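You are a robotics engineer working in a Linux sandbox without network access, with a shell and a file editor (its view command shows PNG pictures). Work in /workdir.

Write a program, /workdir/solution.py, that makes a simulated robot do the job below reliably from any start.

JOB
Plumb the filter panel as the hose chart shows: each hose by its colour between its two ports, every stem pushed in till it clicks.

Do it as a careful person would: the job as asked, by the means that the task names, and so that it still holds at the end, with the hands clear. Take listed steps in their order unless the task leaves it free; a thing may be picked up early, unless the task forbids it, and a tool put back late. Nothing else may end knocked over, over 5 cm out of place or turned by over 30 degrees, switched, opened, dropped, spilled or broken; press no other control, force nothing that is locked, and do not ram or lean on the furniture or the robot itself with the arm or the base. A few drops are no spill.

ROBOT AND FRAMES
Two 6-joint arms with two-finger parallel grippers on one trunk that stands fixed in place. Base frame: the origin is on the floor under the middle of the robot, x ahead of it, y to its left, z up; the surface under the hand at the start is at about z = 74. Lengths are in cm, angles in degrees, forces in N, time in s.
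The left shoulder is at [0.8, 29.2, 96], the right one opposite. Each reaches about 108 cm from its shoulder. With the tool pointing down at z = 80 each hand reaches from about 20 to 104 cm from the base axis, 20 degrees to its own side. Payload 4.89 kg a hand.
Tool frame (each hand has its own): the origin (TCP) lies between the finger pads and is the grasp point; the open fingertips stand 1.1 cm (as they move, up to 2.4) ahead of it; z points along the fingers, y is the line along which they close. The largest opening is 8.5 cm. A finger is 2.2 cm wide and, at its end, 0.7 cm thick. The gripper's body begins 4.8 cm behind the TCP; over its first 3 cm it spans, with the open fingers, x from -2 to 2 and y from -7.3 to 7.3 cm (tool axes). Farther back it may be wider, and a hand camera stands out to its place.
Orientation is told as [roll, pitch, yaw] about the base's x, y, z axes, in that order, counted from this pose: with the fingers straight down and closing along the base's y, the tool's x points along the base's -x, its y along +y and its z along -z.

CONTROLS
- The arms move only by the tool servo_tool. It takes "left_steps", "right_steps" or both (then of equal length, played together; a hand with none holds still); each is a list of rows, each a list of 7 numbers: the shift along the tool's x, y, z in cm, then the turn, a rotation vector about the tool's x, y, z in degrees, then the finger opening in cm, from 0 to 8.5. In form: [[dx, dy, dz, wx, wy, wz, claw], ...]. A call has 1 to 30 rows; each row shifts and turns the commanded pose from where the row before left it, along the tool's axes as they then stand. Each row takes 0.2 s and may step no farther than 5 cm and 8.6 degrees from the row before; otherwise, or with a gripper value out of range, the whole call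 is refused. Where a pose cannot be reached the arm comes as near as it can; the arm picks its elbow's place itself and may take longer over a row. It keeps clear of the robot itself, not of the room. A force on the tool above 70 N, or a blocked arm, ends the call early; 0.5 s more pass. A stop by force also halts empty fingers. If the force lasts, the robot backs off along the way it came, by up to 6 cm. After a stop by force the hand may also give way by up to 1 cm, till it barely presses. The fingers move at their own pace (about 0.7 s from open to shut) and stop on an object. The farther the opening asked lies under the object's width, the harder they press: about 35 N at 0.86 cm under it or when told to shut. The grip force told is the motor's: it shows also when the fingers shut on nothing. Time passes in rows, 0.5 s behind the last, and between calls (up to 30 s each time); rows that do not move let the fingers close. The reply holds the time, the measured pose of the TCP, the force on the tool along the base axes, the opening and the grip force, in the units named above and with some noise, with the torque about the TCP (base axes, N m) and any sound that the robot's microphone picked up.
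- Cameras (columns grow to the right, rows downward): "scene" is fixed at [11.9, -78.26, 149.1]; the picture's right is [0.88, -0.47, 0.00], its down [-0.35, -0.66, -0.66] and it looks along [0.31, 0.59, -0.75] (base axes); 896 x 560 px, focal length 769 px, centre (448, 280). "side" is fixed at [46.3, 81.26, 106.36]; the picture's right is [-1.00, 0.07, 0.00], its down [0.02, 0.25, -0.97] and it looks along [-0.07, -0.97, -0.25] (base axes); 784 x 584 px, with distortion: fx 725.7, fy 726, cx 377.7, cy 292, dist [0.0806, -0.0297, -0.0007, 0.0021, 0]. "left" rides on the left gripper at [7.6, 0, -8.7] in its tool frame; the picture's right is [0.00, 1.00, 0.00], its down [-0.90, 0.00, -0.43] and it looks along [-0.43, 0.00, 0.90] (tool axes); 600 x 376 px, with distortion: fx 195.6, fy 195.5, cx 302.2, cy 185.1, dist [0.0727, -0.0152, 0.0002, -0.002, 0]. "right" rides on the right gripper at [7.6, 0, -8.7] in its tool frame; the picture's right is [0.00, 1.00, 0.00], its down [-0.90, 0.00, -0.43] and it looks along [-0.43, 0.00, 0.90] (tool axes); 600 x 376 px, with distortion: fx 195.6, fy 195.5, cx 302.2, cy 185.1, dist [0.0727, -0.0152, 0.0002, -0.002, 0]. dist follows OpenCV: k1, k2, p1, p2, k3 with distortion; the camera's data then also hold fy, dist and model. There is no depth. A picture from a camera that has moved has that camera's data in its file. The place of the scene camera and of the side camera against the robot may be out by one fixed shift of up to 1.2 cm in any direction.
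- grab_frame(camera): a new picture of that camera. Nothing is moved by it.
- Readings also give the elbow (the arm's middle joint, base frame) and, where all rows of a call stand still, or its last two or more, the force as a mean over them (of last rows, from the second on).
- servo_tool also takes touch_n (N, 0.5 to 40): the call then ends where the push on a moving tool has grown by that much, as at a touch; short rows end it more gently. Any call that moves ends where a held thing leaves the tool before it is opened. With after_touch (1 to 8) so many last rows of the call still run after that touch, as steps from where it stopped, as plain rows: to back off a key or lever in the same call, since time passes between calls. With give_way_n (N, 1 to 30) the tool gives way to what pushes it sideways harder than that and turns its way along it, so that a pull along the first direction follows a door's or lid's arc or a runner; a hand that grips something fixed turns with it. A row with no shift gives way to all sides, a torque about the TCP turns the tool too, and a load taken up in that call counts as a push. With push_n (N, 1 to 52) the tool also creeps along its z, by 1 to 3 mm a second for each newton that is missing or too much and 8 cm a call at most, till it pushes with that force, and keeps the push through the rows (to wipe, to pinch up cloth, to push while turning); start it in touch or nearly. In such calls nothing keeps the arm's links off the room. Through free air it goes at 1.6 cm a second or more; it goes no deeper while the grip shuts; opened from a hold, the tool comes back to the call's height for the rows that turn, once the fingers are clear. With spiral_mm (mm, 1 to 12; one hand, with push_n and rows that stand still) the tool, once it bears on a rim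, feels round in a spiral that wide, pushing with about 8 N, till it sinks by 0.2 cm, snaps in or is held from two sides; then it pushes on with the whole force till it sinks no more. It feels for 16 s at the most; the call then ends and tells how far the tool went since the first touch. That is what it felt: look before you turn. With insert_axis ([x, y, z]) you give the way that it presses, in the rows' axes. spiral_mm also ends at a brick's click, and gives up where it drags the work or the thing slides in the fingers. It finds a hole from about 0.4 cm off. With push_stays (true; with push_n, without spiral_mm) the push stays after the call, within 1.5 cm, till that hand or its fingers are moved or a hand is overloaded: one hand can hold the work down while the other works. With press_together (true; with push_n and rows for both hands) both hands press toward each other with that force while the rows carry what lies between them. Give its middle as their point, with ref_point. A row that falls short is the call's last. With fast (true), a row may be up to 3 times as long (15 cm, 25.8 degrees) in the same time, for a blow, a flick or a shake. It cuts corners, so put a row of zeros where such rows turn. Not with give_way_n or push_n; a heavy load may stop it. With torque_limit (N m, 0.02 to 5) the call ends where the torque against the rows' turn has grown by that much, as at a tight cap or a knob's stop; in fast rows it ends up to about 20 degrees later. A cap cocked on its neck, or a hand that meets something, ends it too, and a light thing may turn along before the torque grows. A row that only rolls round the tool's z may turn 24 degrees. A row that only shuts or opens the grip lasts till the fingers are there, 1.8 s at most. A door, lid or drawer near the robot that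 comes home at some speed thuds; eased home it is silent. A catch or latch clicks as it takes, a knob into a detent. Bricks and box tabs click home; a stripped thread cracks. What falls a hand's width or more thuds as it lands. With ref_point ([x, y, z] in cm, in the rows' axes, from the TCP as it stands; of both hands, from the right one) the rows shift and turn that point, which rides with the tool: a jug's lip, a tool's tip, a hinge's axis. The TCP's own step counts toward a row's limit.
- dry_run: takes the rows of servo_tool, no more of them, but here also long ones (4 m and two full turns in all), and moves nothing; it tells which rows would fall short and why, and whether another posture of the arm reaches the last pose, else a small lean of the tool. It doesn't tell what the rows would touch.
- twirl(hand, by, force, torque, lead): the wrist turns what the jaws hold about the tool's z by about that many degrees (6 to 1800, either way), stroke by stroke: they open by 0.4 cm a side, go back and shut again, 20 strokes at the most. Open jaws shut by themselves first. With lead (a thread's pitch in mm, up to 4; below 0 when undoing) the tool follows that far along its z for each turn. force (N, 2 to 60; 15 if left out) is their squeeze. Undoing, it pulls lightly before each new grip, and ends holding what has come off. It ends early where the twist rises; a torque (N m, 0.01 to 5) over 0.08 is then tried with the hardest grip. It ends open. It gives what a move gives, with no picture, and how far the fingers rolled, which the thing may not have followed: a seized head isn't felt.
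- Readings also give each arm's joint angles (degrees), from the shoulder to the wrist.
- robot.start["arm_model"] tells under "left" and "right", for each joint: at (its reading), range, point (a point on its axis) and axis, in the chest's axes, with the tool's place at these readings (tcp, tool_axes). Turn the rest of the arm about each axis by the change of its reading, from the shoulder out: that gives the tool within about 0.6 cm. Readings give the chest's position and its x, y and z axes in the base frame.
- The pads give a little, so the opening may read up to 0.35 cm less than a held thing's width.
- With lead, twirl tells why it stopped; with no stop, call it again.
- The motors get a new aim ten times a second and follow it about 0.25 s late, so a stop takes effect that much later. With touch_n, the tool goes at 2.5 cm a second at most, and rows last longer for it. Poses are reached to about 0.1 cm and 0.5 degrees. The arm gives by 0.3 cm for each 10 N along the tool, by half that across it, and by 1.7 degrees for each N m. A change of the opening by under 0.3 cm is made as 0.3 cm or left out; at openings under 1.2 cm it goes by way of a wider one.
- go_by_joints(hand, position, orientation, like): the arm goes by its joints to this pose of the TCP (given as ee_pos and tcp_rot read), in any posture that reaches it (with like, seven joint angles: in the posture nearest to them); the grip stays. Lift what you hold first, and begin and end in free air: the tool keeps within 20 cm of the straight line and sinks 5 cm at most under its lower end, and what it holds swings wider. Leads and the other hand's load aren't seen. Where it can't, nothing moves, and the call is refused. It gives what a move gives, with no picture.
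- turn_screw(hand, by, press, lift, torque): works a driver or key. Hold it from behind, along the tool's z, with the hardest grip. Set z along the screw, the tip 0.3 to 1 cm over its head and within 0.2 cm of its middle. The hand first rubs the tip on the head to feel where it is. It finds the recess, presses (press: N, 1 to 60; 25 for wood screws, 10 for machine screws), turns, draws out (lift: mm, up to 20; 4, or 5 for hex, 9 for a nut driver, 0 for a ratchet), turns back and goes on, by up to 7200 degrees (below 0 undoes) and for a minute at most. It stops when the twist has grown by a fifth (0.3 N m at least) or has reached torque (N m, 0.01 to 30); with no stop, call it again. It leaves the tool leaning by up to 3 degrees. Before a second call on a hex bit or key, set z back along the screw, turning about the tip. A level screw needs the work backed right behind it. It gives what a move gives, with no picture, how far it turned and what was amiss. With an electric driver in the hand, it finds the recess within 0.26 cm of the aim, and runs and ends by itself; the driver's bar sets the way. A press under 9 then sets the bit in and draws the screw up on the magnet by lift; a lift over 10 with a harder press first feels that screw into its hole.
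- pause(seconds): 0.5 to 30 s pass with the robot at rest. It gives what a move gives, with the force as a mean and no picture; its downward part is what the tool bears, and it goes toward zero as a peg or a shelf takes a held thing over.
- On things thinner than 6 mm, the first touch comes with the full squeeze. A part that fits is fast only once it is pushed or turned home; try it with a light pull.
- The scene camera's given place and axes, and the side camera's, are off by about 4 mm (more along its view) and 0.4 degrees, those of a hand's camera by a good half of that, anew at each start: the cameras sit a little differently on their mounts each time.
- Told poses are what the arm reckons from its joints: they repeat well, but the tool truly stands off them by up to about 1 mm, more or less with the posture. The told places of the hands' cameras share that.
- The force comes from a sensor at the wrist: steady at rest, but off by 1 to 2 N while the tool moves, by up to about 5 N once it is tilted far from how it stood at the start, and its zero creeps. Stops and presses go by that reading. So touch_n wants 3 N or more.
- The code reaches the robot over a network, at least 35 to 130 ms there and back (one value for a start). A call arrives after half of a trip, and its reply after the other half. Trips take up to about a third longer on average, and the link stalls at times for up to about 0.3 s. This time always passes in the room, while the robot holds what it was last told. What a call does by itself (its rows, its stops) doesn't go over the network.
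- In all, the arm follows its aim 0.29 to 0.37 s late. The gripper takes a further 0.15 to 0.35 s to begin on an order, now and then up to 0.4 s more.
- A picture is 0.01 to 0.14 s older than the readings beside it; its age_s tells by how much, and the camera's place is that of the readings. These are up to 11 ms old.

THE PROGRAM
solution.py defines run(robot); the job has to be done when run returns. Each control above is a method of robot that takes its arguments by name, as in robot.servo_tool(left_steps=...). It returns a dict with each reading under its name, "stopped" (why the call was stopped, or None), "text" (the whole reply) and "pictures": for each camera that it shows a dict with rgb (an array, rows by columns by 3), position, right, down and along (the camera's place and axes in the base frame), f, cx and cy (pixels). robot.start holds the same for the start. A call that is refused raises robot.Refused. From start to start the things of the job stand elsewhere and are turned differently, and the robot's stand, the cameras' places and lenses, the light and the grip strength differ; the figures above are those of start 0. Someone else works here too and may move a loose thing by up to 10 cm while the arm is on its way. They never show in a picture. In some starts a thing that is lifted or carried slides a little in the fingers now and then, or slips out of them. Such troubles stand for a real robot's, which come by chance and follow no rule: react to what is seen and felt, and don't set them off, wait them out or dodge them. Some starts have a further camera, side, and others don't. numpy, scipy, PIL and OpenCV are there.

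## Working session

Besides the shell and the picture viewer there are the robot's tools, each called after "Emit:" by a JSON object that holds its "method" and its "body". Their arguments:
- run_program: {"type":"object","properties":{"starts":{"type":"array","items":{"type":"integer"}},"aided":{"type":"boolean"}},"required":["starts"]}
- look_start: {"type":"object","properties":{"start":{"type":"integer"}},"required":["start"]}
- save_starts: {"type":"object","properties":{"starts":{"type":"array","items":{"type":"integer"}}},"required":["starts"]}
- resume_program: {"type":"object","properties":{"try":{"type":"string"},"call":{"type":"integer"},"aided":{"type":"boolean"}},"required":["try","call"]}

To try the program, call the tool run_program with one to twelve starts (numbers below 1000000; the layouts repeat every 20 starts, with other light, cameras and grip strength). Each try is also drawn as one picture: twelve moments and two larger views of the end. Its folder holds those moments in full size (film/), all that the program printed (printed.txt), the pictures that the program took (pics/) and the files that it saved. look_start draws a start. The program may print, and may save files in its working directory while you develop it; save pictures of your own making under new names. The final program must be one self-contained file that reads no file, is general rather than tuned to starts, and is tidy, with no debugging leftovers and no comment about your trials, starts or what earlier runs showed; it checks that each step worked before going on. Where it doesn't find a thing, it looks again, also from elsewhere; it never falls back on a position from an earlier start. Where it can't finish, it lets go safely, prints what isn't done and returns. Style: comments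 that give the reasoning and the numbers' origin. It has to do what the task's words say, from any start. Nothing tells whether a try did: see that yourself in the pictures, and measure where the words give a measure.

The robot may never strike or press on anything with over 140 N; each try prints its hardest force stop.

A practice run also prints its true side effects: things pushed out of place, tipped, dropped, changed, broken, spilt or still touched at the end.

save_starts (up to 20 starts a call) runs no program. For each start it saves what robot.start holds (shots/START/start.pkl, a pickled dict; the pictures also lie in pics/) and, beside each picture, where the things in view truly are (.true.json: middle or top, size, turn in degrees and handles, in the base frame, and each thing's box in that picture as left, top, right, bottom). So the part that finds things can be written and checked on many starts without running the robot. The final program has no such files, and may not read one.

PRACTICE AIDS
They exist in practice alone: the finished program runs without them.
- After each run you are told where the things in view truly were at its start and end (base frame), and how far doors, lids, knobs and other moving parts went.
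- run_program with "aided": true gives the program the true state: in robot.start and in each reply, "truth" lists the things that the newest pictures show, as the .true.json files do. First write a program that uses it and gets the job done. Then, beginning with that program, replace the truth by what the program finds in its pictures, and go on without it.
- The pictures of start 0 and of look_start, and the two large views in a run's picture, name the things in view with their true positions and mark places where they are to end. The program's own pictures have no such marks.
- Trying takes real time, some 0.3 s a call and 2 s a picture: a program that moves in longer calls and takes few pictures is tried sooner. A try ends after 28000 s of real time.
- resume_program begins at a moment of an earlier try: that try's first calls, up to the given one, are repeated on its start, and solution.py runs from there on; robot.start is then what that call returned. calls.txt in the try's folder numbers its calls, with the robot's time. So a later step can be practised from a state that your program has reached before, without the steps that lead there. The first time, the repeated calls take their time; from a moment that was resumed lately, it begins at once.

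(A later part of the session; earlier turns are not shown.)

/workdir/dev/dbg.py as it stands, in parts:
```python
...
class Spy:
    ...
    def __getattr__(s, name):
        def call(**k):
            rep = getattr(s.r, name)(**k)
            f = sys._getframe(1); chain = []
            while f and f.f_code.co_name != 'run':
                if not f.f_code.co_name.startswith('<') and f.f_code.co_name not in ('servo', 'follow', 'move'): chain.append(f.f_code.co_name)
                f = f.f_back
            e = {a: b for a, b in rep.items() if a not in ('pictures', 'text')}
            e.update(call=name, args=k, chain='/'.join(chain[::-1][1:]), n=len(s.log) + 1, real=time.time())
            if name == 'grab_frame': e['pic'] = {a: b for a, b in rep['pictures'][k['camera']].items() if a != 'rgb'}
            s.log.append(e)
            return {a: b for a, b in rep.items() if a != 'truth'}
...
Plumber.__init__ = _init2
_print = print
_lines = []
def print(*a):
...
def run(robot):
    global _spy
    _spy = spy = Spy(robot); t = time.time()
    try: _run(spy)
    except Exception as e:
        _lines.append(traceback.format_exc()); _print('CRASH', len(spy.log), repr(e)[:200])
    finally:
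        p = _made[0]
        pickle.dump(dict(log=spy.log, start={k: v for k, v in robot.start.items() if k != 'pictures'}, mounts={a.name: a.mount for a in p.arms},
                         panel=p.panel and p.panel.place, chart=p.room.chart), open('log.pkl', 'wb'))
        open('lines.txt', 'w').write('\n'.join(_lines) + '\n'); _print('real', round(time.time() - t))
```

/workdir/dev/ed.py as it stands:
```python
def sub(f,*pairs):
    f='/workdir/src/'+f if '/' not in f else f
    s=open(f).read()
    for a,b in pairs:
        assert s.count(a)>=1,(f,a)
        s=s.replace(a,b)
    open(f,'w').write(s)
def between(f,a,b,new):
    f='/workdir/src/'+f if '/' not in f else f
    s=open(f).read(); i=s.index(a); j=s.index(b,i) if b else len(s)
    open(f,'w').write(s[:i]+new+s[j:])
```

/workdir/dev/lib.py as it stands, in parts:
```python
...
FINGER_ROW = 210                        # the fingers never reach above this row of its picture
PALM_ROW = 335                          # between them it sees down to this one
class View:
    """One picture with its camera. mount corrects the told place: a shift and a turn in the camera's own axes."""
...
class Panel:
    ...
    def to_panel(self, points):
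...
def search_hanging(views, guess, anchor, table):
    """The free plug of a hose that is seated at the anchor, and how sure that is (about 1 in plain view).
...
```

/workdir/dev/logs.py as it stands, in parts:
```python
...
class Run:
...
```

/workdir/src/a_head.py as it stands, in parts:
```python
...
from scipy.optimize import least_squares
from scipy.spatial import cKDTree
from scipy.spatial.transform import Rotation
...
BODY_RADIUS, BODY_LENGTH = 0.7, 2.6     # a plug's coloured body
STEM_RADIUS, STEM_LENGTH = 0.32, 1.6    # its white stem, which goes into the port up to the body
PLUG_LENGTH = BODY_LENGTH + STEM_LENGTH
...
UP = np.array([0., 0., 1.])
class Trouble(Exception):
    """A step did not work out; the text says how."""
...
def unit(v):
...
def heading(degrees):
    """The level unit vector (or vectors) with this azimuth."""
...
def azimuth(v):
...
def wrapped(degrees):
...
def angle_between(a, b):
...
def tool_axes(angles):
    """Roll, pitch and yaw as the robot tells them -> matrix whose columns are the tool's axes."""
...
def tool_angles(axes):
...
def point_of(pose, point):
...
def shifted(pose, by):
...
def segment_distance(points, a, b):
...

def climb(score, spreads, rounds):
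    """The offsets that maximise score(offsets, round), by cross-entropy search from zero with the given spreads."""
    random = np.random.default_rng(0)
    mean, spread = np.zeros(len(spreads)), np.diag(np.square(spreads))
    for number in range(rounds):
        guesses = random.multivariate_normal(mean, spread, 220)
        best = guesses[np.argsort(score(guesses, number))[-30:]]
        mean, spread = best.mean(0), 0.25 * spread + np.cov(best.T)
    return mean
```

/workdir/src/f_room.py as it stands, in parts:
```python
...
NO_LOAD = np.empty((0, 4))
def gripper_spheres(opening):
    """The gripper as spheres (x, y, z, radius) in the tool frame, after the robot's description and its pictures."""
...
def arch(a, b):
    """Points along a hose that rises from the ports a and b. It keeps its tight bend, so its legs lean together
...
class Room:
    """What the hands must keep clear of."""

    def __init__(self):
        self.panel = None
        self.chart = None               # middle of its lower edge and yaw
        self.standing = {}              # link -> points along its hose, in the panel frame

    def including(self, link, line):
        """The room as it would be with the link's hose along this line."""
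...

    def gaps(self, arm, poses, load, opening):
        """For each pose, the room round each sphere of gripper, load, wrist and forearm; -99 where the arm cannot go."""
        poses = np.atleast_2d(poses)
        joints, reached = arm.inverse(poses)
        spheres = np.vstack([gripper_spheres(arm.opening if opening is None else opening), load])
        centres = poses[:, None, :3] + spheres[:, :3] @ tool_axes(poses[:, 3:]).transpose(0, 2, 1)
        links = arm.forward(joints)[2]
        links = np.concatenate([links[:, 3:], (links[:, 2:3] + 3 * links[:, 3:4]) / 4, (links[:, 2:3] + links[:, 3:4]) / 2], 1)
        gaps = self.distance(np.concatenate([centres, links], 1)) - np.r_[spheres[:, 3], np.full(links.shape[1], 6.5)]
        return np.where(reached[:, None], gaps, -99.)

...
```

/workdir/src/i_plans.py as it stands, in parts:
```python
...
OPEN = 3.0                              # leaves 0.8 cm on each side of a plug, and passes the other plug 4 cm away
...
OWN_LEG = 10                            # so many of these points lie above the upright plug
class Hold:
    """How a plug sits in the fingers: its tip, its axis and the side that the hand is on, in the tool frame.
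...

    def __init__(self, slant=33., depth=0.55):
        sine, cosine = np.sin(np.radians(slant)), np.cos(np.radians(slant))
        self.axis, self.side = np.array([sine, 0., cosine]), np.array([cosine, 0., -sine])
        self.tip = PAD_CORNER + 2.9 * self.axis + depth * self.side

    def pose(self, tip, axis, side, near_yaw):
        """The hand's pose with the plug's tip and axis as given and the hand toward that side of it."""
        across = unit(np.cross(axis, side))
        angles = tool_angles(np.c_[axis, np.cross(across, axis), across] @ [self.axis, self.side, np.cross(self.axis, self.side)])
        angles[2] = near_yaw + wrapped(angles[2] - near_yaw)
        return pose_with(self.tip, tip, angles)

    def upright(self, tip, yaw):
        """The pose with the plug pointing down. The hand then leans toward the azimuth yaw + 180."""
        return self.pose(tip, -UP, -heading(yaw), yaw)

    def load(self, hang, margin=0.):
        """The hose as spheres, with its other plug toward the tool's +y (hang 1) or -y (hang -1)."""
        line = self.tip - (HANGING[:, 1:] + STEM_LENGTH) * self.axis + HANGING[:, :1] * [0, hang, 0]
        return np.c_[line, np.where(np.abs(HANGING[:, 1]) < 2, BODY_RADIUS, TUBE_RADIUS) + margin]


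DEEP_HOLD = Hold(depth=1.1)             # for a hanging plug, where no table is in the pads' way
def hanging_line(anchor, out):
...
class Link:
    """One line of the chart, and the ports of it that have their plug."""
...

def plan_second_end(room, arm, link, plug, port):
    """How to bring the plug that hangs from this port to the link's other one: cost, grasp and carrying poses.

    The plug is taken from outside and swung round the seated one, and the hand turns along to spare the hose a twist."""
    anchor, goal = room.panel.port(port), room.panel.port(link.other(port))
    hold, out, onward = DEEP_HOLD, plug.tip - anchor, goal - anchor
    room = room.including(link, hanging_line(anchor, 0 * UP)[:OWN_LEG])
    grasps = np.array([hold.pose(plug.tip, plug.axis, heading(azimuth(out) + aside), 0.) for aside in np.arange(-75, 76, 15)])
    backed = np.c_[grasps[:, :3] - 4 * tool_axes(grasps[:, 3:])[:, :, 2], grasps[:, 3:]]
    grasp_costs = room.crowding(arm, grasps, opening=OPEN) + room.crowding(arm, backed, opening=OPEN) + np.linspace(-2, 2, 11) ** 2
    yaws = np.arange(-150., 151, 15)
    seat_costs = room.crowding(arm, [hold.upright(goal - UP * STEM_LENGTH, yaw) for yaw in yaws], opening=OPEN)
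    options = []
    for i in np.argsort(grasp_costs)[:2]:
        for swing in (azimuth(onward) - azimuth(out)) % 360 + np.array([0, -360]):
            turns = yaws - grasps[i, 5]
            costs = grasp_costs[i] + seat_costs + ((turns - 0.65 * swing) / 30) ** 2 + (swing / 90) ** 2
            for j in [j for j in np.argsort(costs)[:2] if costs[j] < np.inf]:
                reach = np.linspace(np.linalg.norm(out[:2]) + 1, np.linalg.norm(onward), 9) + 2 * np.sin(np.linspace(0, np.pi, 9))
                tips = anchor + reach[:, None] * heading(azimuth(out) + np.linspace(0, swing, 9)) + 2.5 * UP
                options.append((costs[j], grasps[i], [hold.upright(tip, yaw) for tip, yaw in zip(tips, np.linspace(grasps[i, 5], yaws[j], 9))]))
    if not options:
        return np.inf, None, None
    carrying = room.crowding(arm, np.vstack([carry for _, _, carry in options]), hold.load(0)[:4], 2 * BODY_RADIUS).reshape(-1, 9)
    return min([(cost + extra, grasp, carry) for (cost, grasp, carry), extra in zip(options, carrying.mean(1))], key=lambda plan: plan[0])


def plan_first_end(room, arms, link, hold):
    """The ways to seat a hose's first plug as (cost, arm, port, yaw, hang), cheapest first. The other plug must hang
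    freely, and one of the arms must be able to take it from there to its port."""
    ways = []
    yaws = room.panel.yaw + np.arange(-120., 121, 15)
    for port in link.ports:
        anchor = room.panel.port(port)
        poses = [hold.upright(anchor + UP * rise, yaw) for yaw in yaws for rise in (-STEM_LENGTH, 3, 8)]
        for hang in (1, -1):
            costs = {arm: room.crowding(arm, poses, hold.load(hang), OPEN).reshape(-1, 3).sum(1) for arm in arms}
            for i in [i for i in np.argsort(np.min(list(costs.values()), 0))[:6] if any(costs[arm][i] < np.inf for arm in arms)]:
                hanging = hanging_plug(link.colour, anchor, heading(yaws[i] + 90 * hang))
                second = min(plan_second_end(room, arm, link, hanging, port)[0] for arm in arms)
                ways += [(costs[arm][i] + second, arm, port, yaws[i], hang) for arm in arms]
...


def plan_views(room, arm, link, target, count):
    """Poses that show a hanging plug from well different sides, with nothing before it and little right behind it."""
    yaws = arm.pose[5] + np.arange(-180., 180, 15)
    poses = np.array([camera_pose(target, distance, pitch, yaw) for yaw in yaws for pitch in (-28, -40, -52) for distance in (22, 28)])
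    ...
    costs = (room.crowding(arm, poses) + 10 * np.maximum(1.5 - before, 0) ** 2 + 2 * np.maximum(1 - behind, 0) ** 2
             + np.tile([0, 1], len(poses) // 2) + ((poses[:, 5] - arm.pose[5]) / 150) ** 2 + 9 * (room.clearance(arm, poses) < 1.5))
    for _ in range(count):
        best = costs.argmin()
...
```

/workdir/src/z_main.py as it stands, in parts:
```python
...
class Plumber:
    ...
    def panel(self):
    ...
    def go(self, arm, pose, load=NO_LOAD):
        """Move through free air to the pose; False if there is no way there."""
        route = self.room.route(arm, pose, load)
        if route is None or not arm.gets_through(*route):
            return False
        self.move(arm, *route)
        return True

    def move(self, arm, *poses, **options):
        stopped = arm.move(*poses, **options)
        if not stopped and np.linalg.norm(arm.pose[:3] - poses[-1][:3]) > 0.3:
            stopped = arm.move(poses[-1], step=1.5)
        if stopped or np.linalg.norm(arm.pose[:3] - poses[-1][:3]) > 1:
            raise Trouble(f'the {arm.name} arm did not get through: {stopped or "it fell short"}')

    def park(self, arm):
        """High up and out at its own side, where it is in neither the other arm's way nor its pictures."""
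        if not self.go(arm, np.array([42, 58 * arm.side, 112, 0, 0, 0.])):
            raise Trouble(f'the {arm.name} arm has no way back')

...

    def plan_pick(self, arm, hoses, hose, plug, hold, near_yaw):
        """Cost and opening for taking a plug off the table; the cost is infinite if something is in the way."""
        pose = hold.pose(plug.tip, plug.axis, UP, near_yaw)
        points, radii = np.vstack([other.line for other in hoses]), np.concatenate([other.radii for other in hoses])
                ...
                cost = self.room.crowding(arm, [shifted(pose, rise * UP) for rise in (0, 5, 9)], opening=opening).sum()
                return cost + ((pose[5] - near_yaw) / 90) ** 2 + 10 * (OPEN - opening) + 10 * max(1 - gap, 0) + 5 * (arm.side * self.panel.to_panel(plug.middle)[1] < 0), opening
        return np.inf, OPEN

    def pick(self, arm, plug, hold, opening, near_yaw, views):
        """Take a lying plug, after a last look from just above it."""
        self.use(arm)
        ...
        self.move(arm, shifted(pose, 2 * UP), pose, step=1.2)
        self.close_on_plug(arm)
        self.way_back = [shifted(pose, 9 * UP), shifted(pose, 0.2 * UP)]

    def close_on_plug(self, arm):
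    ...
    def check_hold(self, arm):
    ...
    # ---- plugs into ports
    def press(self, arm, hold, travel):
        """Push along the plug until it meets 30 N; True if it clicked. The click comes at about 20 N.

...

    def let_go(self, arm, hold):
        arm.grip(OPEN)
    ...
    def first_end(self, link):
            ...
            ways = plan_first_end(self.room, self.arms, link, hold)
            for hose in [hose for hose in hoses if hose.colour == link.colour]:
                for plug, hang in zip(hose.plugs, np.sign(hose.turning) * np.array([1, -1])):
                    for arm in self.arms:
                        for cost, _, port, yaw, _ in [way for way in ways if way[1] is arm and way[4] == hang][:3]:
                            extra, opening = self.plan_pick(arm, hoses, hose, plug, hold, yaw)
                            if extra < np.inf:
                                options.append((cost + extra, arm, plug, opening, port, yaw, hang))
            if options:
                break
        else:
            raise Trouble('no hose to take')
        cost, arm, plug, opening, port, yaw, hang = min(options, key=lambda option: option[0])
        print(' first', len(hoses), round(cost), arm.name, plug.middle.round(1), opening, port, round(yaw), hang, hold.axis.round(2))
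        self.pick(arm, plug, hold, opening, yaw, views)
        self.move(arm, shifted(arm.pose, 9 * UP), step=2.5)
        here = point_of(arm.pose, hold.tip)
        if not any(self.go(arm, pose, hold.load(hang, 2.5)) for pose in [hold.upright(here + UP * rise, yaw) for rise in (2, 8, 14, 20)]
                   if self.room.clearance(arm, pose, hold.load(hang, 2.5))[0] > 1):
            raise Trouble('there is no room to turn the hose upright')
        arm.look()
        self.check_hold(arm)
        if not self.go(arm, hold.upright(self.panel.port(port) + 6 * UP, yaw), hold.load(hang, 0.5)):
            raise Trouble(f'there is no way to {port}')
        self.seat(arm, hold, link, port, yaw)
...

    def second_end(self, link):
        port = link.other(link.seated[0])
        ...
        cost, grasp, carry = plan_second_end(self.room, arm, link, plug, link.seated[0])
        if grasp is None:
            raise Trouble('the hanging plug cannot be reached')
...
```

```bash
cd /workdir/dev && cat > ../src/c_arm.py <<'E'


# -------------------------------------------------------------------------------------------------------------- arms
GIVE = np.array([0.015, 0.015, 0.03])   # cm per N along the tool's axes, from the robot's description


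class Arm:
    """One arm with its gripper and camera. A pose is x, y, z, roll, pitch, yaw of the tool."""

    def __init__(self, robot, name):
        self.robot, self.name = robot, name
        self.side = 1 if name == 'left' else -1
        self.rest = np.array([42, 58 * self.side, 112, 0, 0, 0.])   # out of the other arm's way and out of its pictures
        self.mount = np.zeros(6)
        self.reading = robot.start
        self.opening = min(8.5, float(self.read('grip_width')))
        self.sounds = ''
        model, chest = robot.start['arm_model'][name], np.array(robot.start['chest axes'], float)
        used = [i for i, axis in enumerate(model['axis']) if np.any(axis)]
        self.joint_axes = unit(np.array(model['axis'])[used] @ chest)
        self.joint_points = np.array(model['point'])[used] @ chest + robot.start['chest position']
        self.model_joints = np.array(model['at'])[used]
        self.model_pose = self.pose
        # The joints stop about 5 degrees inside their ranges. The hand would meet the shoulder if the upper arm leant
        # back further, and the arm keeps its posture only if elbow and wrist stay clear of their straight positions.
        self.limits = np.array(model['range'], float)[used] + [7, -7]
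        self.limits[1:3, 0], self.limits[4] = (-40, 20), (16, 164)
        tcp, _, points, _ = self.forward(self.inverse(self.rest)[0])
        base, shoulder, elbow, wrist = points[0, :4]
        self.resting_links = [(shoulder, elbow + shoulder - base), (elbow, wrist), (wrist, tcp[0])]

    def read(self, what):
        return np.array(self.reading[f'{self.name}_{what}'], float)

    @property
    def pose(self):
        return np.r_[self.read('ee_pos'), self.read('tcp_rot')]

    # ---- kinematics
    def forward(self, joints):
        """For each row of joint angles: TCP, tool axes, and a point on each joint's axis with that axis."""
        turn, shift = np.tile(np.eye(3), (len(joints), 1, 1)), np.zeros((len(joints), 3))
        points, axes = [], []
        for point, axis, angle in zip(self.joint_points, self.joint_axes, np.radians(joints - self.model_joints).T):
            points.append(turn @ point + shift)
            axes.append(turn @ axis)
            step = Rotation.from_rotvec(axes[-1] * angle[:, None]).as_matrix()
            turn, shift = step @ turn, np.einsum('nij,nj->ni', step, shift - points[-1]) + points[-1]
        return (turn @ self.model_pose[:3] + shift, turn @ tool_axes(self.model_pose[3:]),
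                np.stack(points, 1), np.stack(axes, 1))

    def inverse(self, poses):
        """Joint angles for each pose in the arm's usual posture, and whether they were found (damped Newton)."""
        poses = np.atleast_2d(poses)
        goal_axes = tool_axes(poses[:, 3:])
        joints = np.tile(self.model_joints, (len(poses), 1))
        base = self.joint_points[0]
        swing = wrapped(azimuth(poses[:, :3] - 24 * goal_axes[:, :, 2] - base) - azimuth(self.model_pose[:3] - base))
        joints[:, 0] -= self.side * swing
        joints[:, 5] += self.side * (poses[:, 5] - self.model_pose[5] - swing)
        for _ in range(14):
            tcp, axes, points, lines = self.forward(joints)
            error = np.c_[poses[:, :3] - tcp, 30 * Rotation.from_matrix(goal_axes @ axes.transpose(0, 2, 1)).as_rotvec()]
            if np.abs(error).max() < 0.02:
                break
            jacobian = np.concatenate([np.cross(lines, tcp[:, None] - points), 30 * lines], 2)
            step = np.linalg.solve(jacobian @ jacobian.transpose(0, 2, 1) + np.eye(6), jacobian @ error[..., None])
            joints += np.degrees(step[..., 0] / np.maximum(1, np.abs(step).max(1) / 0.4))
        joints[:, 5] = wrapped(joints[:, 5])
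        return joints, np.abs(error).max(1) < 0.1

    # ---- motion
    def servo(self, rows, **options):
        self.reading = self.robot.servo_tool(**self.steps(rows), **options)
        self.sounds += f" {self.reading.get('heard') or ''}"
        return self.reading['stopped']

    def steps(self, rows):
        return {f'{self.name}_steps': [[float(value) for value in row] + [float(self.opening)] for row in rows]}

    def rows(self, path):
        """The rows that lead from the present pose through a path of poses."""
        poses = np.vstack([self.pose, path])
        axes = tool_axes(poses[:, 3:])
        shifts = np.einsum('nji,nj->ni', axes[:-1], np.diff(poses[:, :3], axis=0))
        return np.c_[shifts, Rotation.from_matrix(axes[:-1].transpose(0, 2, 1) @ axes[1:]).as_rotvec(degrees=True)]

    def gets_through(self, path):
        """Whether the robot's own check, which knows its body, passes a path."""
        rows = self.rows(path[np.unique(np.linspace(0, len(path) - 1, 30).round().astype(int))])
        try:
            return 'fall short' not in self.robot.dry_run(**self.steps(rows))['text']
        except self.robot.Refused:
            return False

    def follow(self, path, **options):
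        """Play a path of poses, one for each row. Returns why the robot stopped early, or None."""
        for first in range(0, len(path), 30):
            rows = self.rows(path[first:first + 30])
            rows[:, :3] /= np.maximum(1, np.linalg.norm(rows[:, :3], axis=1, keepdims=True) / 4.95)     # the limits of a row
            rows[:, 3:] /= np.maximum(1, np.linalg.norm(rows[:, 3:], axis=1, keepdims=True) / 8.55)
            if stopped := self.servo(rows, **options):
                return stopped
        return None

    def move(self, *poses, pivot=np.zeros(3), step=2., **options):
        """Go through the poses, with the pivot (a point of the tool frame) on straight lines."""
        path = []
        for a, b in zip([self.pose, *poses], poses):
            turn = wrapped(b[3:] - a[3:])
            swept = np.linalg.norm(turn) + 0.5 * abs(turn[0])
            start, end = point_of(a, pivot), point_of(b, pivot)
            length = np.linalg.norm(end - start) + np.radians(swept) * np.linalg.norm(pivot)
            count = int(np.ceil(max(length / step, swept / 7.5, 1)))
            angles = np.linspace(a[3:], a[3:] + turn, count + 1)[1:]
            path.append(np.c_[np.linspace(start, end, count + 1)[1:] - tool_axes(angles) @ pivot, angles])
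        return self.follow(np.vstack(path), **options)

    def lean(self, force):
        """Shift the aim by as much as the arm gives under this force (base axes) on the tool."""
        self.servo([np.r_[-GIVE * (force @ tool_axes(self.pose[3:])), 0, 0, 0]])

    def grip(self, opening):
        """Set the fingers and return the width that they come to."""
        self.opening = opening
        self.servo([np.zeros(6)])
        return float(self.read('grip_width'))

    def look(self, last_row=FINGER_ROW):
        return View(self.robot.grab_frame(camera=self.name)['pictures'][self.name], self.mount, last_row)
E
python3 - <<'E'
from ed import *
sub('a_head.py',("from scipy.spatial import cKDTree","from scipy.sparse.csgraph import dijkstra\nfrom scipy.spatial import cKDTree"),("\n\n\n\ndef climb","\n\n\ndef climb"))
sub('f_room.py',("    def __init__(self):\n        self.panel = None\n","    def __init__(self, arms):\n        self.arms = arms\n        self.panel = None\n"))
between('f_room.py','    def gaps(',None,'''    def gaps(self, arm, joints, load, opening):
        """For each row of joint angles, the room round each sphere of gripper, load, wrist and forearm.

        The room that the joints have left counts too, 4 degrees as 1 cm. A hose that is not held upright sags."""
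        tcp, axes, links, _ = arm.forward(joints)
        spheres = np.vstack([gripper_spheres(arm.opening if opening is None else opening), load])
        links = np.concatenate([links[:, 3:], (links[:, 2:3] + 3 * links[:, 3:4]) / 4, (links[:, 2:3] + links[:, 3:4]) / 2], 1)
        centres = np.concatenate([links, tcp[:, None] + spheres[:, :3] @ axes.transpose(0, 2, 1)], 1)
        other = self.arms[arm is self.arms[0]]
        distance = np.min([self.distance(centres)] + [segment_distance(centres, *link) - 11 for link in other.resting_links], 0)
        gaps = distance - np.r_[np.full(links.shape[1], 6.5), spheres[:, 3]]
        if len(load):
            gaps[:, -len(load):] -= 2 * np.linalg.norm((axes @ unit(load[0, :3] - load[1, :3]))[:, :2], axis=1, keepdims=True)
        downward = 80 - angle_between(axes[:, :, 2], -UP)
        return np.c_[gaps, np.c_[np.minimum(joints - arm.limits[:, 0], arm.limits[:, 1] - joints), downward] / 4]

    def pose_gaps(self, arm, poses, load, opening):
        joints, found = arm.inverse(poses)
        return np.where(found[:, None], self.gaps(arm, joints, load, opening), -99.)

    def clearance(self, arm, poses, load=NO_LOAD, opening=None):
        return self.pose_gaps(arm, poses, load, opening).min(1)

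    def crowding(self, arm, poses, load=NO_LOAD, opening=None):
        """A cost for each pose that grows as parts come within 2 cm of something; infinite for an overlap."""
        gaps = self.pose_gaps(arm, poses, load, opening)
        return np.where(gaps.min(1) > -0.3, np.sum(np.maximum(2 - gaps, 0) ** 2, 1), np.inf)

    def route(self, arm, goal, load=NO_LOAD):
        """A path of poses through free air to the goal, or None.

        The joints go straight from stop to stop. The stops lie above or behind both ends, and scattered between them.
        Legs are checked only when they are part of the shortest route so far. Each part has to keep 1 cm of room, or
        what it has at the ends; less than 3 cm costs extra."""
        ends = np.array([arm.pose, goal])
        stops = [shifted(pose, rise * UP - back * tool_axes(pose[3:])[:, 2]) for pose in ends
                 for rise, back in ((3, 0), (8, 0), (15, 0), (22, 0), (0, 5), (4, 8), (10, 12))]
        stops, found = arm.inverse(np.vstack([ends, stops]))
        if not found[:2].all():
            return None
        needed = np.minimum(self.gaps(arm, stops[:2], load, None).min(0) - 0.3, 1)
        random = np.random.default_rng(0)
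        stops = stops[found]
        pairs, share = stops[random.integers(len(stops), size=(2, 150))], random.random((150, 1))
        scattered = pairs[0] * share + pairs[1] * (1 - share) + random.normal(size=(150, 6)) * [10, 10, 14, 20, 20, 15]
        stops = np.vstack([stops, scattered[self.gaps(arm, scattered, load, None).min(1) > 3][:30]])
        costs = 2 + np.linalg.norm((stops[:, None] - stops) * [0.5, 0.5, 0.4, 0.2, 0.2, 0.15], axis=-1)
        legs = {}
        for _ in range(150):
            previous = dijkstra(costs, indices=0, return_predecessors=True)[1]
            chain = [1]
            while chain[0] > 0:
                chain.insert(0, previous[chain[0]])
            if chain[0] < 0:
                break
            fresh = [leg for leg in zip(chain, chain[1:]) if leg not in legs]
            if not fresh:
                return paced(arm, *(np.concatenate(part) for part in zip(*(legs[leg] for leg in zip(chain, chain[1:])))))
            for i, j in fresh:
                joints = np.linspace(stops[i], stops[j], 3 + int(costs[i, j] / 0.7))[1:]
                gaps = self.gaps(arm, joints, load, None)
                legs[i, j] = joints, gaps[:, :-7].min(1)
                costs[i, j] += 0.4 * np.sum(np.maximum(3 - legs[i, j][1], 0) ** 2) if np.all(gaps >= needed) else np.inf
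        return None


def paced(arm, joints, room):
    """The poses of the rows along a line of joint angles. The arm cuts corners at speed, so it is slow in tight places."""
    tcp, axes, _, _ = arm.forward(joints)
    turns = np.degrees(Rotation.from_matrix(axes[:-1].transpose(0, 2, 1) @ axes[1:]).magnitude())
    rows = np.maximum(np.linalg.norm(np.diff(tcp, axis=0), axis=1) / 4.4, turns / 7.5) / np.clip(0.35 + room[1:] / 8, 0.45, 1)
    rows = np.r_[0, np.cumsum(rows)]
    tcp, axes, _, _ = arm.forward(np.column_stack([np.interp(np.linspace(0, rows[-1], int(rows[-1]) + 2), rows, angles) for angles in joints.T]))
    return np.c_[tcp, tool_angles(axes)]
''')
sub('i_plans.py',("def pose(self, tip, axis, side, near_yaw):","def pose(self, tip, axis, side):"),
("        angles[2] = near_yaw + wrapped(angles[2] - near_yaw)\n",""),("-heading(yaw), yaw)","-heading(yaw))"),
("def load(self, hang, margin=0.):","def load(self, hang):"),("TUBE_RADIUS) + margin]","TUBE_RADIUS) + 0.3]"),
("yaws = arm.pose[5] + np.arange(-180., 180, 15)","yaws = np.arange(-180., 180, 15)"),
("((poses[:, 5] - arm.pose[5]) / 150) ** 2","((arm.inverse(poses)[0][:, 5] - arm.read('joint angles')[-1]) / 150) ** 2"))
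between('i_plans.py','def plan_second_end(','def plan_first_end(','''def before_grasp(grasp, distance):
    """The pose from which the hand comes at a hanging plug: from its side and a little from above."""
    return shifted(grasp, distance * unit(tool_axes(grasp[3:]) @ (DEEP_HOLD.side - 0.3 * DEEP_HOLD.axis)))


def plan_second_end(room, arm, link, plug, port):
    """How to bring the plug that hangs from this port to the link's other one: cost, grasp and carrying poses.

    The plug is taken from outside and swung round the seated one, and the hand turns along to spare the hose a twist."""
    anchor, goal = room.panel.port(port), room.panel.port(link.other(port))
    hold, out, onward = DEEP_HOLD, plug.tip - anchor, goal - anchor
    room = room.including(link, hanging_line(anchor, 0 * UP)[:OWN_LEG])
    grasps = np.array([hold.pose(plug.tip, plug.axis, heading(azimuth(out) + aside)) for aside in np.arange(-75, 76, 15)])
    grasp_costs = room.crowding(arm, [before_grasp(grasp, distance) for grasp in grasps for distance in (0, 3, 6)], opening=OPEN)
    grasp_costs = grasp_costs.reshape(-1, 3) @ [1, 0.5, 0.5] + np.linspace(-2, 2, 11) ** 2
    yaws = np.arange(-180., 180, 15)
    seat_costs = room.crowding(arm, [hold.upright(goal - UP * STEM_LENGTH, yaw) for yaw in yaws], opening=OPEN)
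    options = []
    for i in np.argsort(grasp_costs)[:3]:
        for swing in (azimuth(onward) - azimuth(out)) % 360 + np.array([0, -360]):
            twists = wrapped(yaws - grasps[i, 5] - 0.65 * swing)
            costs = grasp_costs[i] + seat_costs + (twists / 30) ** 2 + (swing / 90) ** 2
            for j in [j for j in np.argsort(costs)[:2] if costs[j] < np.inf]:
                reach = np.linspace(np.linalg.norm(out[:2]) + 1, np.linalg.norm(onward), 9) + 2 * np.sin(np.linspace(0, np.pi, 9))
                tips = anchor + reach[:, None] * heading(azimuth(out) + np.linspace(0, swing, 9)) + 2.5 * UP
                turns = np.linspace(0, 0.65 * swing + twists[j], 9)
                options.append((costs[j], grasps[i], [hold.upright(tip, yaw) for tip, yaw in zip(tips, grasps[i, 5] + turns)]))
    if not options:
        return np.inf, None, None
    poses = np.vstack([[grasp, *carry] for _, grasp, carry in options])
    carrying = room.crowding(arm, poses, hold.load(0)[:4], 2 * BODY_RADIUS).reshape(-1, 10)[:, 1:].mean(1)
    carrying[np.abs(np.diff(arm.inverse(poses)[0][:, 5].reshape(-1, 10))).max(1) > 180] = np.inf        # through the wrist's stop
    return min([(cost + extra, grasp, carry) for (cost, grasp, carry), extra in zip(options, carrying)], key=lambda plan: plan[0])


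''')
sub('i_plans.py',("yaws = room.panel.yaw + np.arange(-120., 121, 15)","yaws = room.panel.yaw + np.arange(-150., 151, 15)"))
sub('z_main.py',("Room()","Room(self.arms)"),
("""        route = self.room.route(arm, pose, load)
        if route is None or not arm.gets_through(*route):
            return False
        self.move(arm, *route)
        return True
""","""        path = self.room.route(arm, pose, load)
        if path is None or not arm.gets_through(path):
            return False
        self.arrive(arm, pose, arm.follow(path))
        return True
"""),
("""        stopped = arm.move(*poses, **options)
        if not stopped and np.linalg.norm(arm.pose[:3] - poses[-1][:3]) > 0.3:
            stopped = arm.move(poses[-1], step=1.5)
        if stopped or np.linalg.norm(arm.pose[:3] - poses[-1][:3]) > 1:
""","""        self.arrive(arm, poses[-1], arm.move(*poses, **options))

    def arrive(self, arm, pose, stopped):
        if not stopped and np.linalg.norm(arm.pose[:3] - pose[:3]) > 0.3:
            stopped = arm.move(pose)
        if stopped or np.linalg.norm(arm.pose[:3] - pose[:3]) > 1:
"""),
('''        """High up and out at its own side, where it is in neither the other arm's way nor its pictures."""
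        if not self.go(arm, np.array([42, 58 * arm.side, 112, 0, 0, 0.])):''','''        if np.linalg.norm(arm.pose - arm.rest) > 3 and not self.go(arm, arm.rest):'''),
("plug, hold, near_yaw):","plug, hold):"),("UP, near_yaw)","UP)"),(" + ((pose[5] - near_yaw) / 90) ** 2",""),("opening, near_yaw, views","opening, views"),
)
between('z_main.py','    def press(','    def let_go(','''    def press(self, arm, hold, target, idle):
        """Push the plug home; True if it clicked, which it does at about 20 N.

        Each step aims at a force straight down, because the arm gives sideways under load and that would jam the stem.
        idle is the force that the sensor told before the plug touched."""
        for push in (15, 23, 29, 33, 36, 36, 36):
            arm.lean(push * UP - (arm.read('ft_force') - idle))
            print('    lean', (point_of(arm.pose, hold.tip) - target).round(2), (arm.read('ft_force') - idle).round(), arm.read('grip_width'))
            if 'snap' in arm.sounds or point_of(arm.pose, hold.tip)[2] < target[2] - STEM_LENGTH - 0.8:
                break
        arm.lean(idle - arm.read('ft_force'))
        return 'snap' in arm.sounds

    def seat(self, arm, hold, link, port, yaw):
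        """Push the held plug into the port below it until it clicks, and let go."""
        arm.look()
        self.check_hold(arm)
        target = self.panel.port(port)
        for attempt in range(3):
            self.move(arm, hold.upright(target + 0.5 * UP, yaw), step=1.5)
            idle, arm.sounds = arm.read('ft_force'), ''
            arm.servo(np.zeros((3, 6)), push_n=12, spiral_mm=5, insert_axis=hold.axis.tolist(), ref_point=hold.tip.tolist())
            offset = point_of(arm.pose, hold.tip) - target
            print('   feel', offset.round(2), arm.sounds, (arm.reading['stopped'] or '')[28:60], arm.reading['t'])
            if offset[2] < -0.5 and np.linalg.norm(offset[:2]) < 0.8:
                break
            self.move(arm, shifted(arm.pose, UP * (0.5 - offset[2])), step=0.8)
        else:
            raise Trouble(f'the plug does not go into {port}')
        clicked = self.press(arm, hold, target, idle)
        print('   push', (point_of(arm.pose, hold.tip) - target).round(2), arm.sounds)
        arm.look()
        if not clicked:
            # The plug slid in the fingers or is held askew. The port holds it by now, so take the tube just above it.
            arm.grip(OPEN)
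            hold = Hold(hold.slant, 0.35, PLUG_LENGTH)
            self.move(arm, hold.upright(target - 0.6 * UP, yaw), step=1)
            arm.grip(0.)
            clicked = self.press(arm, hold, target, idle)
            print('   shoulder', (point_of(arm.pose, hold.tip) - target).round(2), arm.sounds)
            arm.look()
            if not clicked:
                raise Trouble(f'the plug does not click in {port}')
        link.seated.append(port)
        self.let_go(arm, hold)

''')
sub('i_plans.py',("depth=0.55):\n","depth=0.55, setback=2.9):\n        self.slant = slant\n"),("2.9 * self.axis + depth","setback * self.axis + depth"))
between('z_main.py','            for hose in [hose for hose in hoses if hose.colour == link.colour]:','    def second_end(','''            for hose in [hose for hose in hoses if hose.colour == link.colour]:
                for plug, hang in zip(hose.plugs, np.sign(hose.turning) * np.array([1, -1])):
                    for arm in self.arms:
                        for cost, _, port, yaw, _ in [way for way in ways if way[1] is arm and way[4] == hang][:1]:
                            extra, opening = self.plan_pick(arm, hoses, hose, plug, hold)
                            if extra < np.inf:
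                                options.append((cost + extra, arm, plug, opening, port, yaw, hang))
            if options:
                break
        else:
            raise Trouble('no hose to take')
        cost, arm, plug, opening, port, yaw, hang = min(options, key=lambda option: option[0])
        print(' first', len(hoses), round(cost), arm.name, plug.middle.round(1), opening, port, round(yaw), hang, hold.slant)
        self.pick(arm, plug, hold, opening, views)
        self.move(arm, shifted(arm.pose, 9 * UP), step=2.5)
        arm.look()
        self.check_hold(arm)
        if not self.go(arm, hold.upright(self.panel.port(port) + 6 * UP, yaw), hold.load(hang)):
            raise Trouble(f'there is no way to {port}')
        self.seat(arm, hold, link, port, yaw)
        link.out = heading(yaw + 90 * hang)

''')
between('z_main.py','        if grasp is None:','        self.close_on_plug(arm)\n        self.way_back = [*carry','''        if cost == np.inf:
            raise Trouble('the hanging plug cannot be reached')
        print(' second', round(cost), grasp[3:].round(), carry[-1][5])
        if not self.go(arm, before_grasp(grasp, 6)):
            raise Trouble('there is no way to the hanging plug')
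        plug = search_hanging(views + [arm.look(PALM_ROW)], guess, anchor, self.panel.table)[0]
        print(' final', plug.middle.round(2), plug.axis.round(2))
        grasp = hold.pose(plug.tip, plug.axis, tool_axes(grasp[3:]) @ hold.side)
        self.move(arm, before_grasp(grasp, 4), grasp, step=1.5)
''')
sub('/workdir/dev/dbg.py',("_print = print\n","""_fails = []
_go = Plumber.go
def _go2(self, arm, pose, load=NO_LOAD):
    t = time.time(); ok = _go(self, arm, pose, load)
    if not ok: _fails.append(dict(n=len(_spy.log), arm=arm.name, start=arm.pose, goal=pose, load=load, opening=arm.opening, standing=list(self.room.standing.values())))
    return ok
Plumber.go = _go2
_print = print
"""),("chart=p.room.chart)","chart=p.room.chart, fails=_fails)"),("'follow', 'move')","'follow', 'move', '_go2', 'lean')"))
E
cd /workdir && ./build.sh src/z_main.py dev/dbg.py; cd dev; cat > t24.py <<'E'
from logs import *
r=Run('029_start0')
class R: start=r.start
arms=[Arm(R,'left'),Arm(R,'right')]; room=Room(arms); room.panel=r.P; room.chart=r.chart; a=arms[0]; a.opening=0
h=Hold()
def at(pose): a.reading={'left_ee_pos':pose[:3],'left_tcp_rot':pose[3:],'left_joint angles':a.inverse(pose)[0][0]}
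for p,port,yaw in (([34.7,19,83.7],'FEED',18),([34.7,19,83.7],'FEED',123),([69,13,83.7],'SEDIMENT OUT',123),([42,14,83.7],'MEMBRANE IN',48)):
    at(h.pose(np.array(p),heading(-90),UP)); t=time.time(); path=room.route(a,h.upright(r.P.port(port)+6*UP,yaw),h.load(1))
    rows=a.rows(path); print(time.time()-t,len(path),np.linalg.norm(rows[:,:3],axis=1).max(),np.linalg.norm(rows[:,3:],axis=1).max(),path[:,2].max(),room.clearance(a,path,h.load(1)).round(1))
for l in (('red','FEED','SEDIMENT IN'),('yellow','SEDIMENT OUT','CARBON IN')):
    link=Link(*l); t=time.time(); w=plan_first_end(room,arms,link,h); print(time.time()-t,[(round(x[0]),x[1].name,x[2],round(x[3]),x[4]) for x in w[:5]])
    room.standing[link]=arch(*(r.P.to_panel(r.P.port(n)) for n in link.ports))
E
python3 t24.py
```

```text
1301 solution.py
0.02586221694946289 18 2.307997513210852 7.405134482868229 91.54363020582137 [1.3 2.2 3.2 4.2 5.2 5.5 5.6 4.9 4.3 4.  3.9 4.  4.4 5.2 5.  4.1 3.7 3.4]
0.01833486557006836 18 2.173730694710749 7.170278428866804 91.54363648214992 [1.3 2.1 2.9 3.8 4.6 5.5 6.4 7.  7.1 7.2 6.9 6.2 5.4 4.6 3.9 3.5 2.9 1.3]
0.20273208618164062 22 3.7991951903128305 7.475808007763931 93.55574620891403 [1.  2.8 4.8 5.1 5.7 5.3 5.8 6.  6.6 4.5 3.3 2.7 2.8 3.3 3.8 3.4 2.8 2.4 2.4 2.7 1.9 0.4]
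0.0827491283416748 18 4.223133199192046 7.19997604312273 99.49770832729642 [ 2.4  4.8  6.8  8.5 10.  11.1 12.1 12.3 11.   9.1  7.6  6.4  6.1  4.8  4.6  3.9  3.8  4.2]
2.3913776874542236 [(10, 'left', 'FEED', 93, -1), (10, 'right', 'FEED', 93, -1), (11, 'left', 'FEED', 108, -1), (11, 'right', 'FEED', 108, -1), (11, 'left', 'FEED', 78, -1)]
1.548875093460083 [(25, 'right', 'CARBON IN', 48, -1), (25, 'left', 'CARBON IN', 48, -1), (30, 'right', 'SEDIMENT OUT', -12, -1), (30, 'left', 'SEDIMENT OUT', -12, -1), (31, 'right', 'SEDIMENT OUT', 138, 1)]
```

Emit:
{"method": "run_program", "body": {"starts": [0,13,2,6,9], "aided": true}}

```text
start 0: the program ran to its end; ended at 242 s after 165 calls; force stops 0; side effects: none; picture: runs/030_start0/film.png
truly, at the start (base frame, cm): red hose middle [33.3, 30.3, 74.4]; red hose plug middle [30.8, 21.5, 74.7], turned 4.0 degrees; red hose plug middle [34.8, 21.3, 74.7], turned 173.0 degrees; yellow hose middle [40.6, 25.2, 74.4]; yellow hose plug middle [38.5, 16.3, 74.7], turned 5.0 degrees; yellow hose plug middle [42.5, 16.3, 74.7], turned 174.0 degrees; yellow hose middle [51.3, 30.3, 74.4]; yellow hose plug middle [47.6, 22.0, 74.7], turned -5.0 degrees; yellow hose plug middle [51.5, 21.2, 74.7], turned 163.0 degrees; yellow hose middle [65.6, 23.7, 74.4]; yellow hose plug middle [65.1, 14.5, 74.7], turned 15.0 degrees; yellow hose plug middle [69.0, 15.2, 74.7], turned -176.0 degrees; blue hose middle [32.4, -48.6, 74.4]; blue hose plug middle [32.4, -39.4, 74.7], turned 7.0 degrees; blue hose plug middle [36.3, -40.3, 74.7], turned 139.0 degrees; blue hose middle [47.0, -49.9, 74.4]
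truly, at the end (base frame, cm): red hose middle [43.8, 5.5, 90.2]; red hose plug middle [38.1, 8.3, 81.7], turned -142.0 degrees; red hose plug middle [49.6, 2.9, 81.7], turned -178.0 degrees; yellow hose middle [40.8, 25.2, 74.4]; yellow hose plug middle [38.5, 16.3, 74.7], turned 48.0 degrees; yellow hose plug middle [42.5, 16.2, 74.7], turned 164.0 degrees; yellow hose middle [51.3, 30.3, 74.4]; yellow hose plug middle [47.6, 22.0, 74.7], turned -5.0 degrees; yellow hose plug middle [51.5, 21.2, 74.7], turned 163.0 degrees; yellow hose middle [52.6, -4.7, 89.5]; yellow hose plug middle [49.9, -3.1, 81.7], turned -134.0 degrees; yellow hose plug middle [52.6, -4.8, 79.9], turned -133.0 degrees; blue hose middle [32.4, -48.6, 74.4]; blue hose plug middle [32.4, -39.4, 74.7], turned 7.0 degrees; blue hose plug middle [36.3, -40.3, 74.7], turned 139.0 degrees; blue hose middle [47.0, -49.9, 74.4]
[161] yellow hose SEDIMENT OUT - CARBON IN: the fingers are 4.6 cm apart, so they hold no plug
CRASH 165 UnboundLocalError("cannot access local variable 'plug' where it is not associated with a value")
real 203

start 13: the program ran to its end; ended at 674 s after 500 calls; force stops 0; side effects: none; picture: runs/030_start13/film.png
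truly, at the start (base frame, cm): red hose middle [62.4, 38.2, 74.4]; red hose plug middle [59.1, 29.7, 74.7], turned -2.0 degrees; red hose plug middle [63.1, 29.1, 74.7], turned 167.0 degrees; yellow hose middle [73.3, 38.9, 74.4]; yellow hose plug middle [68.9, 30.9, 74.7], turned -10.0 degrees; yellow hose plug middle [72.8, 29.8, 74.7], turned 159.0 degrees; yellow hose middle [79.7, 36.6, 74.4]; yellow hose plug middle [77.8, 27.8, 74.7], turned 177.0 degrees; yellow hose plug middle [81.8, 27.6, 74.7], turned 174.0 degrees; yellow hose middle [86.7, 40.1, 74.4]; yellow hose plug middle [86.6, 30.9, 74.7], turned 17.0 degrees; yellow hose plug middle [90.5, 31.9, 74.7], turned -172.0 degrees; blue hose middle [59.9, -36.9, 74.4]; blue hose plug middle [57.0, -28.3, 74.7], turned 26.0 degrees; blue hose plug middle [60.9, -27.9, 74.7], turned 157.0 degrees; blue hose middle [75.6, -37.6, 74.4]
truly, at the end (base frame, cm): red hose middle [81.8, 14.6, 90.0]; red hose plug middle [86.1, 10.2, 81.7], turned -8.0 degrees; red hose plug middle [76.6, 18.5, 81.7], turned -72.0 degrees; yellow hose middle [80.9, 8.9, 89.3]; yellow hose plug middle [84.8, 4.4, 81.7], turned -58.0 degrees; yellow hose plug middle [75.3, 12.6, 81.7], turned -145.0 degrees; yellow hose middle [79.7, 3.0, 89.3]; yellow hose plug middle [83.5, -1.5, 81.7], turned -51.0 degrees; yellow hose plug middle [74.0, 6.8, 81.7], turned -148.0 degrees; yellow hose middle [96.3, -11.8, 74.5]; yellow hose plug middle [88.0, -8.4, 75.5], turned -1.0 degrees; yellow hose plug middle [87.5, -10.8, 75.5], turned -29.0 degrees; blue hose middle [74.9, -14.2, 90.1]; blue hose plug middle [79.6, -19.1, 81.7], turned 136.0 degrees; blue hose plug middle [70.0, -10.8, 81.7], turned 85.0 degrees; blue hose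 middle [79.3, -9.7, 90.5]
[278] yellow hose PUMP OUT - MEMBRANE IN: the plug does not click in MEMBRANE IN
[299] yellow hose PUMP OUT - MEMBRANE IN: no hose to take
real 655

start 2: the program ran to its end; ended at 1121 s after 782 calls; force stops 1, the hardest at 72 N; side effects: none; picture: runs/030_start2/film.png
truly, at the start (base frame, cm): red hose middle [37.4, 26.3, 74.4]; red hose plug middle [38.7, 17.3, 74.7], turned 28.0 degrees; red hose plug middle [42.5, 18.7, 74.7], turned -164.0 degrees; yellow hose middle [48.1, 25.8, 74.4]; yellow hose plug middle [46.3, 16.8, 74.7], turned 7.0 degrees; yellow hose plug middle [50.3, 16.9, 74.7], turned 176.0 degrees; yellow hose middle [55.5, 28.9, 74.4]; yellow hose plug middle [55.8, 19.8, 74.7], turned 20.0 degrees; yellow hose plug middle [59.7, 20.8, 74.7], turned -171.0 degrees; yellow hose middle [72.4, 25.9, 74.4]; yellow hose plug middle [67.1, 18.4, 74.7], turned -16.0 degrees; yellow hose plug middle [70.8, 16.9, 74.7], turned 152.0 degrees; blue hose middle [35.9, -39.0, 74.4]; blue hose plug middle [36.2, -29.9, 74.7], turned 5.0 degrees; blue hose plug middle [40.1, -30.9, 74.7], turned 139.0 degrees; blue hose middle [53.4, -48.7, 74.4]
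truly, at the end (base frame, cm): red hose middle [56.3, 5.4, 90.1]; red hose plug middle [61.9, 3.6, 81.7], turned 113.0 degrees; red hose plug middle [50.3, 8.7, 81.8], turned 174.0 degrees; yellow hose middle [56.8, 1.0, 90.1]; yellow hose plug middle [62.4, -2.4, 81.7], turned -140.0 degrees; yellow hose plug middle [50.8, 2.7, 82.4], turned 119.0 degrees; yellow hose middle [50.0, -6.1, 89.5]; yellow hose plug middle [51.2, -3.3, 81.7], turned 148.0 degrees; yellow hose plug middle [49.9, -6.2, 79.9], turned 149.0 degrees; yellow hose middle [72.5, -11.0, 75.0]; yellow hose plug middle [65.5, -16.3, 76.2], turned 37.0 degrees; yellow hose plug middle [66.6, -17.5, 76.2], turned 34.0 degrees; blue hose middle [61.6, -24.8, 89.5]; blue hose plug middle [61.8, -24.8, 79.9], turned -127.0 degrees; blue hose plug middle [64.3, -26.3, 81.7], turned -127.0 degrees; blue hose middle [72.7, -20.6, 76.5]
[150] yellow hose SEDIMENT OUT - CARBON IN: the fingers are 1.7 cm apart, so they hold no plug
[192] yellow hose SEDIMENT OUT - CARBON IN: the plug does not click in SEDIMENT OUT
[273] yellow hose CARBON OUT - PUMP IN: the plug does not click in PUMP IN
[315] yellow hose CARBON OUT - PUMP IN: the plug does not click in PUMP IN
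[367] yellow hose PUMP OUT - MEMBRANE IN: the plug does not click in MEMBRANE IN
[388] yellow hose PUMP OUT - MEMBRANE IN: no hose to take
[443] blue hose PURE - METER IN: the plug does not click in METER IN
[497] blue hose PURE - METER IN: the plug does not click in METER IN
[558] blue hose METER OUT - TANK: the plug does not click in TANK
[641] blue hose METER OUT - TANK: the plug does not click in METER OUT
[725] black hose WASTE - DRAIN: the plug does not click in WASTE
[777] black hose WASTE - DRAIN: the plug does not click in WASTE
real 1246

start 6: the program ran to its end; ended at 816 s after 575 calls; force stops 0; side effects: none; picture: runs/030_start6/film.png
truly, at the start (base frame, cm): red hose middle [31.1, 35.1, 74.4]; red hose plug middle [27.1, 26.9, 74.7], turned -7.0 degrees; red hose plug middle [31.0, 25.9, 74.7], turned 162.0 degrees; yellow hose middle [40.4, 35.0, 74.4]; yellow hose plug middle [38.0, 26.2, 74.7], turned 3.0 degrees; yellow hose plug middle [42.0, 26.0, 74.7], turned 172.0 degrees; yellow hose middle [50.2, 33.2, 74.4]; yellow hose plug middle [47.5, 24.5, 74.7], turned 1.0 degrees; yellow hose plug middle [51.4, 24.1, 74.7], turned 169.0 degrees; yellow hose middle [68.2, 29.6, 74.4]; yellow hose plug middle [66.8, 20.6, 74.7], turned 10.0 degrees; yellow hose plug middle [70.8, 20.9, 74.7], turned 178.0 degrees; blue hose middle [37.0, -42.5, 74.4]; blue hose plug middle [31.5, -35.2, 74.7], turned 44.0 degrees; blue hose plug middle [35.1, -33.6, 74.7], turned 178.0 degrees; blue hose middle [44.1, -40.9, 74.4]
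truly, at the end (base frame, cm): red hose middle [39.7, 10.2, 90.3]; red hose plug middle [33.7, 11.6, 81.7], turned -79.0 degrees; red hose plug middle [45.8, 8.1, 81.7], turned -79.0 degrees; yellow hose middle [42.5, -1.4, 90.2]; yellow hose plug middle [36.2, -0.1, 81.7], turned -151.0 degrees; yellow hose plug middle [48.3, -3.6, 81.7], turned -125.0 degrees; yellow hose middle [40.8, 5.0, 89.8]; yellow hose plug middle [47.0, 2.3, 81.7], turned -129.0 degrees; yellow hose plug middle [34.9, 5.8, 81.7], turned 122.0 degrees; yellow hose middle [43.3, -6.8, 89.8]; yellow hose plug middle [49.6, -9.5, 81.7], turned -127.0 degrees; yellow hose plug middle [37.4, -6.0, 81.7], turned 123.0 degrees; blue hose middle [61.6, -18.9, 74.7]; blue hose plug middle [58.3, -27.9, 74.7], turned 146.0 degrees; blue hose plug middle [53.4, -23.5, 76.1], turned -167.0 degrees; blue hose middle [47.4, -12.6, 90.5]
[445] blue hose METER OUT - TANK: the plug does not click in TANK
[503] blue hose METER OUT - TANK: the plug does not click in TANK
real 865

start 9: the program ran to its end; ended at 796 s after 571 calls; force stops 1, the hardest at 70 N; side effects: none; picture: runs/030_start9/film.png
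truly, at the start (base frame, cm): red hose middle [42.8, 45.8, 74.4]; red hose plug middle [43.2, 36.7, 74.7], turned 22.0 degrees; red hose plug middle [47.1, 37.8, 74.7], turned -169.0 degrees; yellow hose middle [54.0, 45.8, 74.4]; yellow hose plug middle [52.7, 36.8, 74.7], turned 10.0 degrees; yellow hose plug middle [56.6, 37.0, 74.7], turned 178.0 degrees; yellow hose middle [64.5, 43.5, 74.4]; yellow hose plug middle [62.5, 34.6, 74.7], turned 6.0 degrees; yellow hose plug middle [66.5, 34.6, 74.7], turned 174.0 degrees; yellow hose middle [85.5, 33.0, 74.4]; yellow hose plug middle [81.2, 25.0, 74.7], turned -10.0 degrees; yellow hose plug middle [85.0, 23.8, 74.7], turned 158.0 degrees; blue hose middle [41.8, -30.5, 74.4]; blue hose plug middle [42.6, -21.4, 74.7], turned 1.0 degrees; blue hose plug middle [46.5, -22.6, 74.7], turned 133.0 degrees; blue hose middle [55.8, -30.6, 74.4]
truly, at the end (base frame, cm): red hose middle [66.2, 19.9, 90.1]; red hose plug middle [71.0, 15.9, 81.7], turned 14.0 degrees; red hose plug middle [60.8, 23.3, 81.7], turned -57.0 degrees; yellow hose middle [65.5, 8.2, 89.4]; yellow hose plug middle [69.4, 4.0, 81.7], turned -5.0 degrees; yellow hose plug middle [59.2, 11.4, 81.7], turned -139.0 degrees; yellow hose middle [55.9, 22.7, 75.6]; yellow hose plug middle [53.4, 14.7, 74.8], turned -9.0 degrees; yellow hose plug middle [54.5, 14.1, 76.6], turned -25.0 degrees; yellow hose middle [65.3, 14.5, 89.7]; yellow hose plug middle [70.2, 10.0, 81.7], turned -147.0 degrees; yellow hose plug middle [60.0, 17.3, 81.7], turned 116.0 degrees; blue hose middle [62.1, -9.6, 90.1]; blue hose plug middle [56.8, -6.4, 81.7], turned -88.0 degrees; blue hose plug middle [67.1, -13.8, 81.7], turned -13.0 degrees; blue hose middle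 [65.9, -4.5, 90.5]
[172] yellow hose SEDIMENT OUT - CARBON IN: the plug does not click in SEDIMENT OUT
[254] yellow hose CARBON OUT - PUMP IN: the plug does not click in CARBON OUT
[330] yellow hose CARBON OUT - PUMP IN: the left arm did not get through: it fell short
[350] yellow hose PUMP OUT - MEMBRANE IN: no hose to take
[370] yellow hose PUMP OUT - MEMBRANE IN: no hose to take
real 738
```

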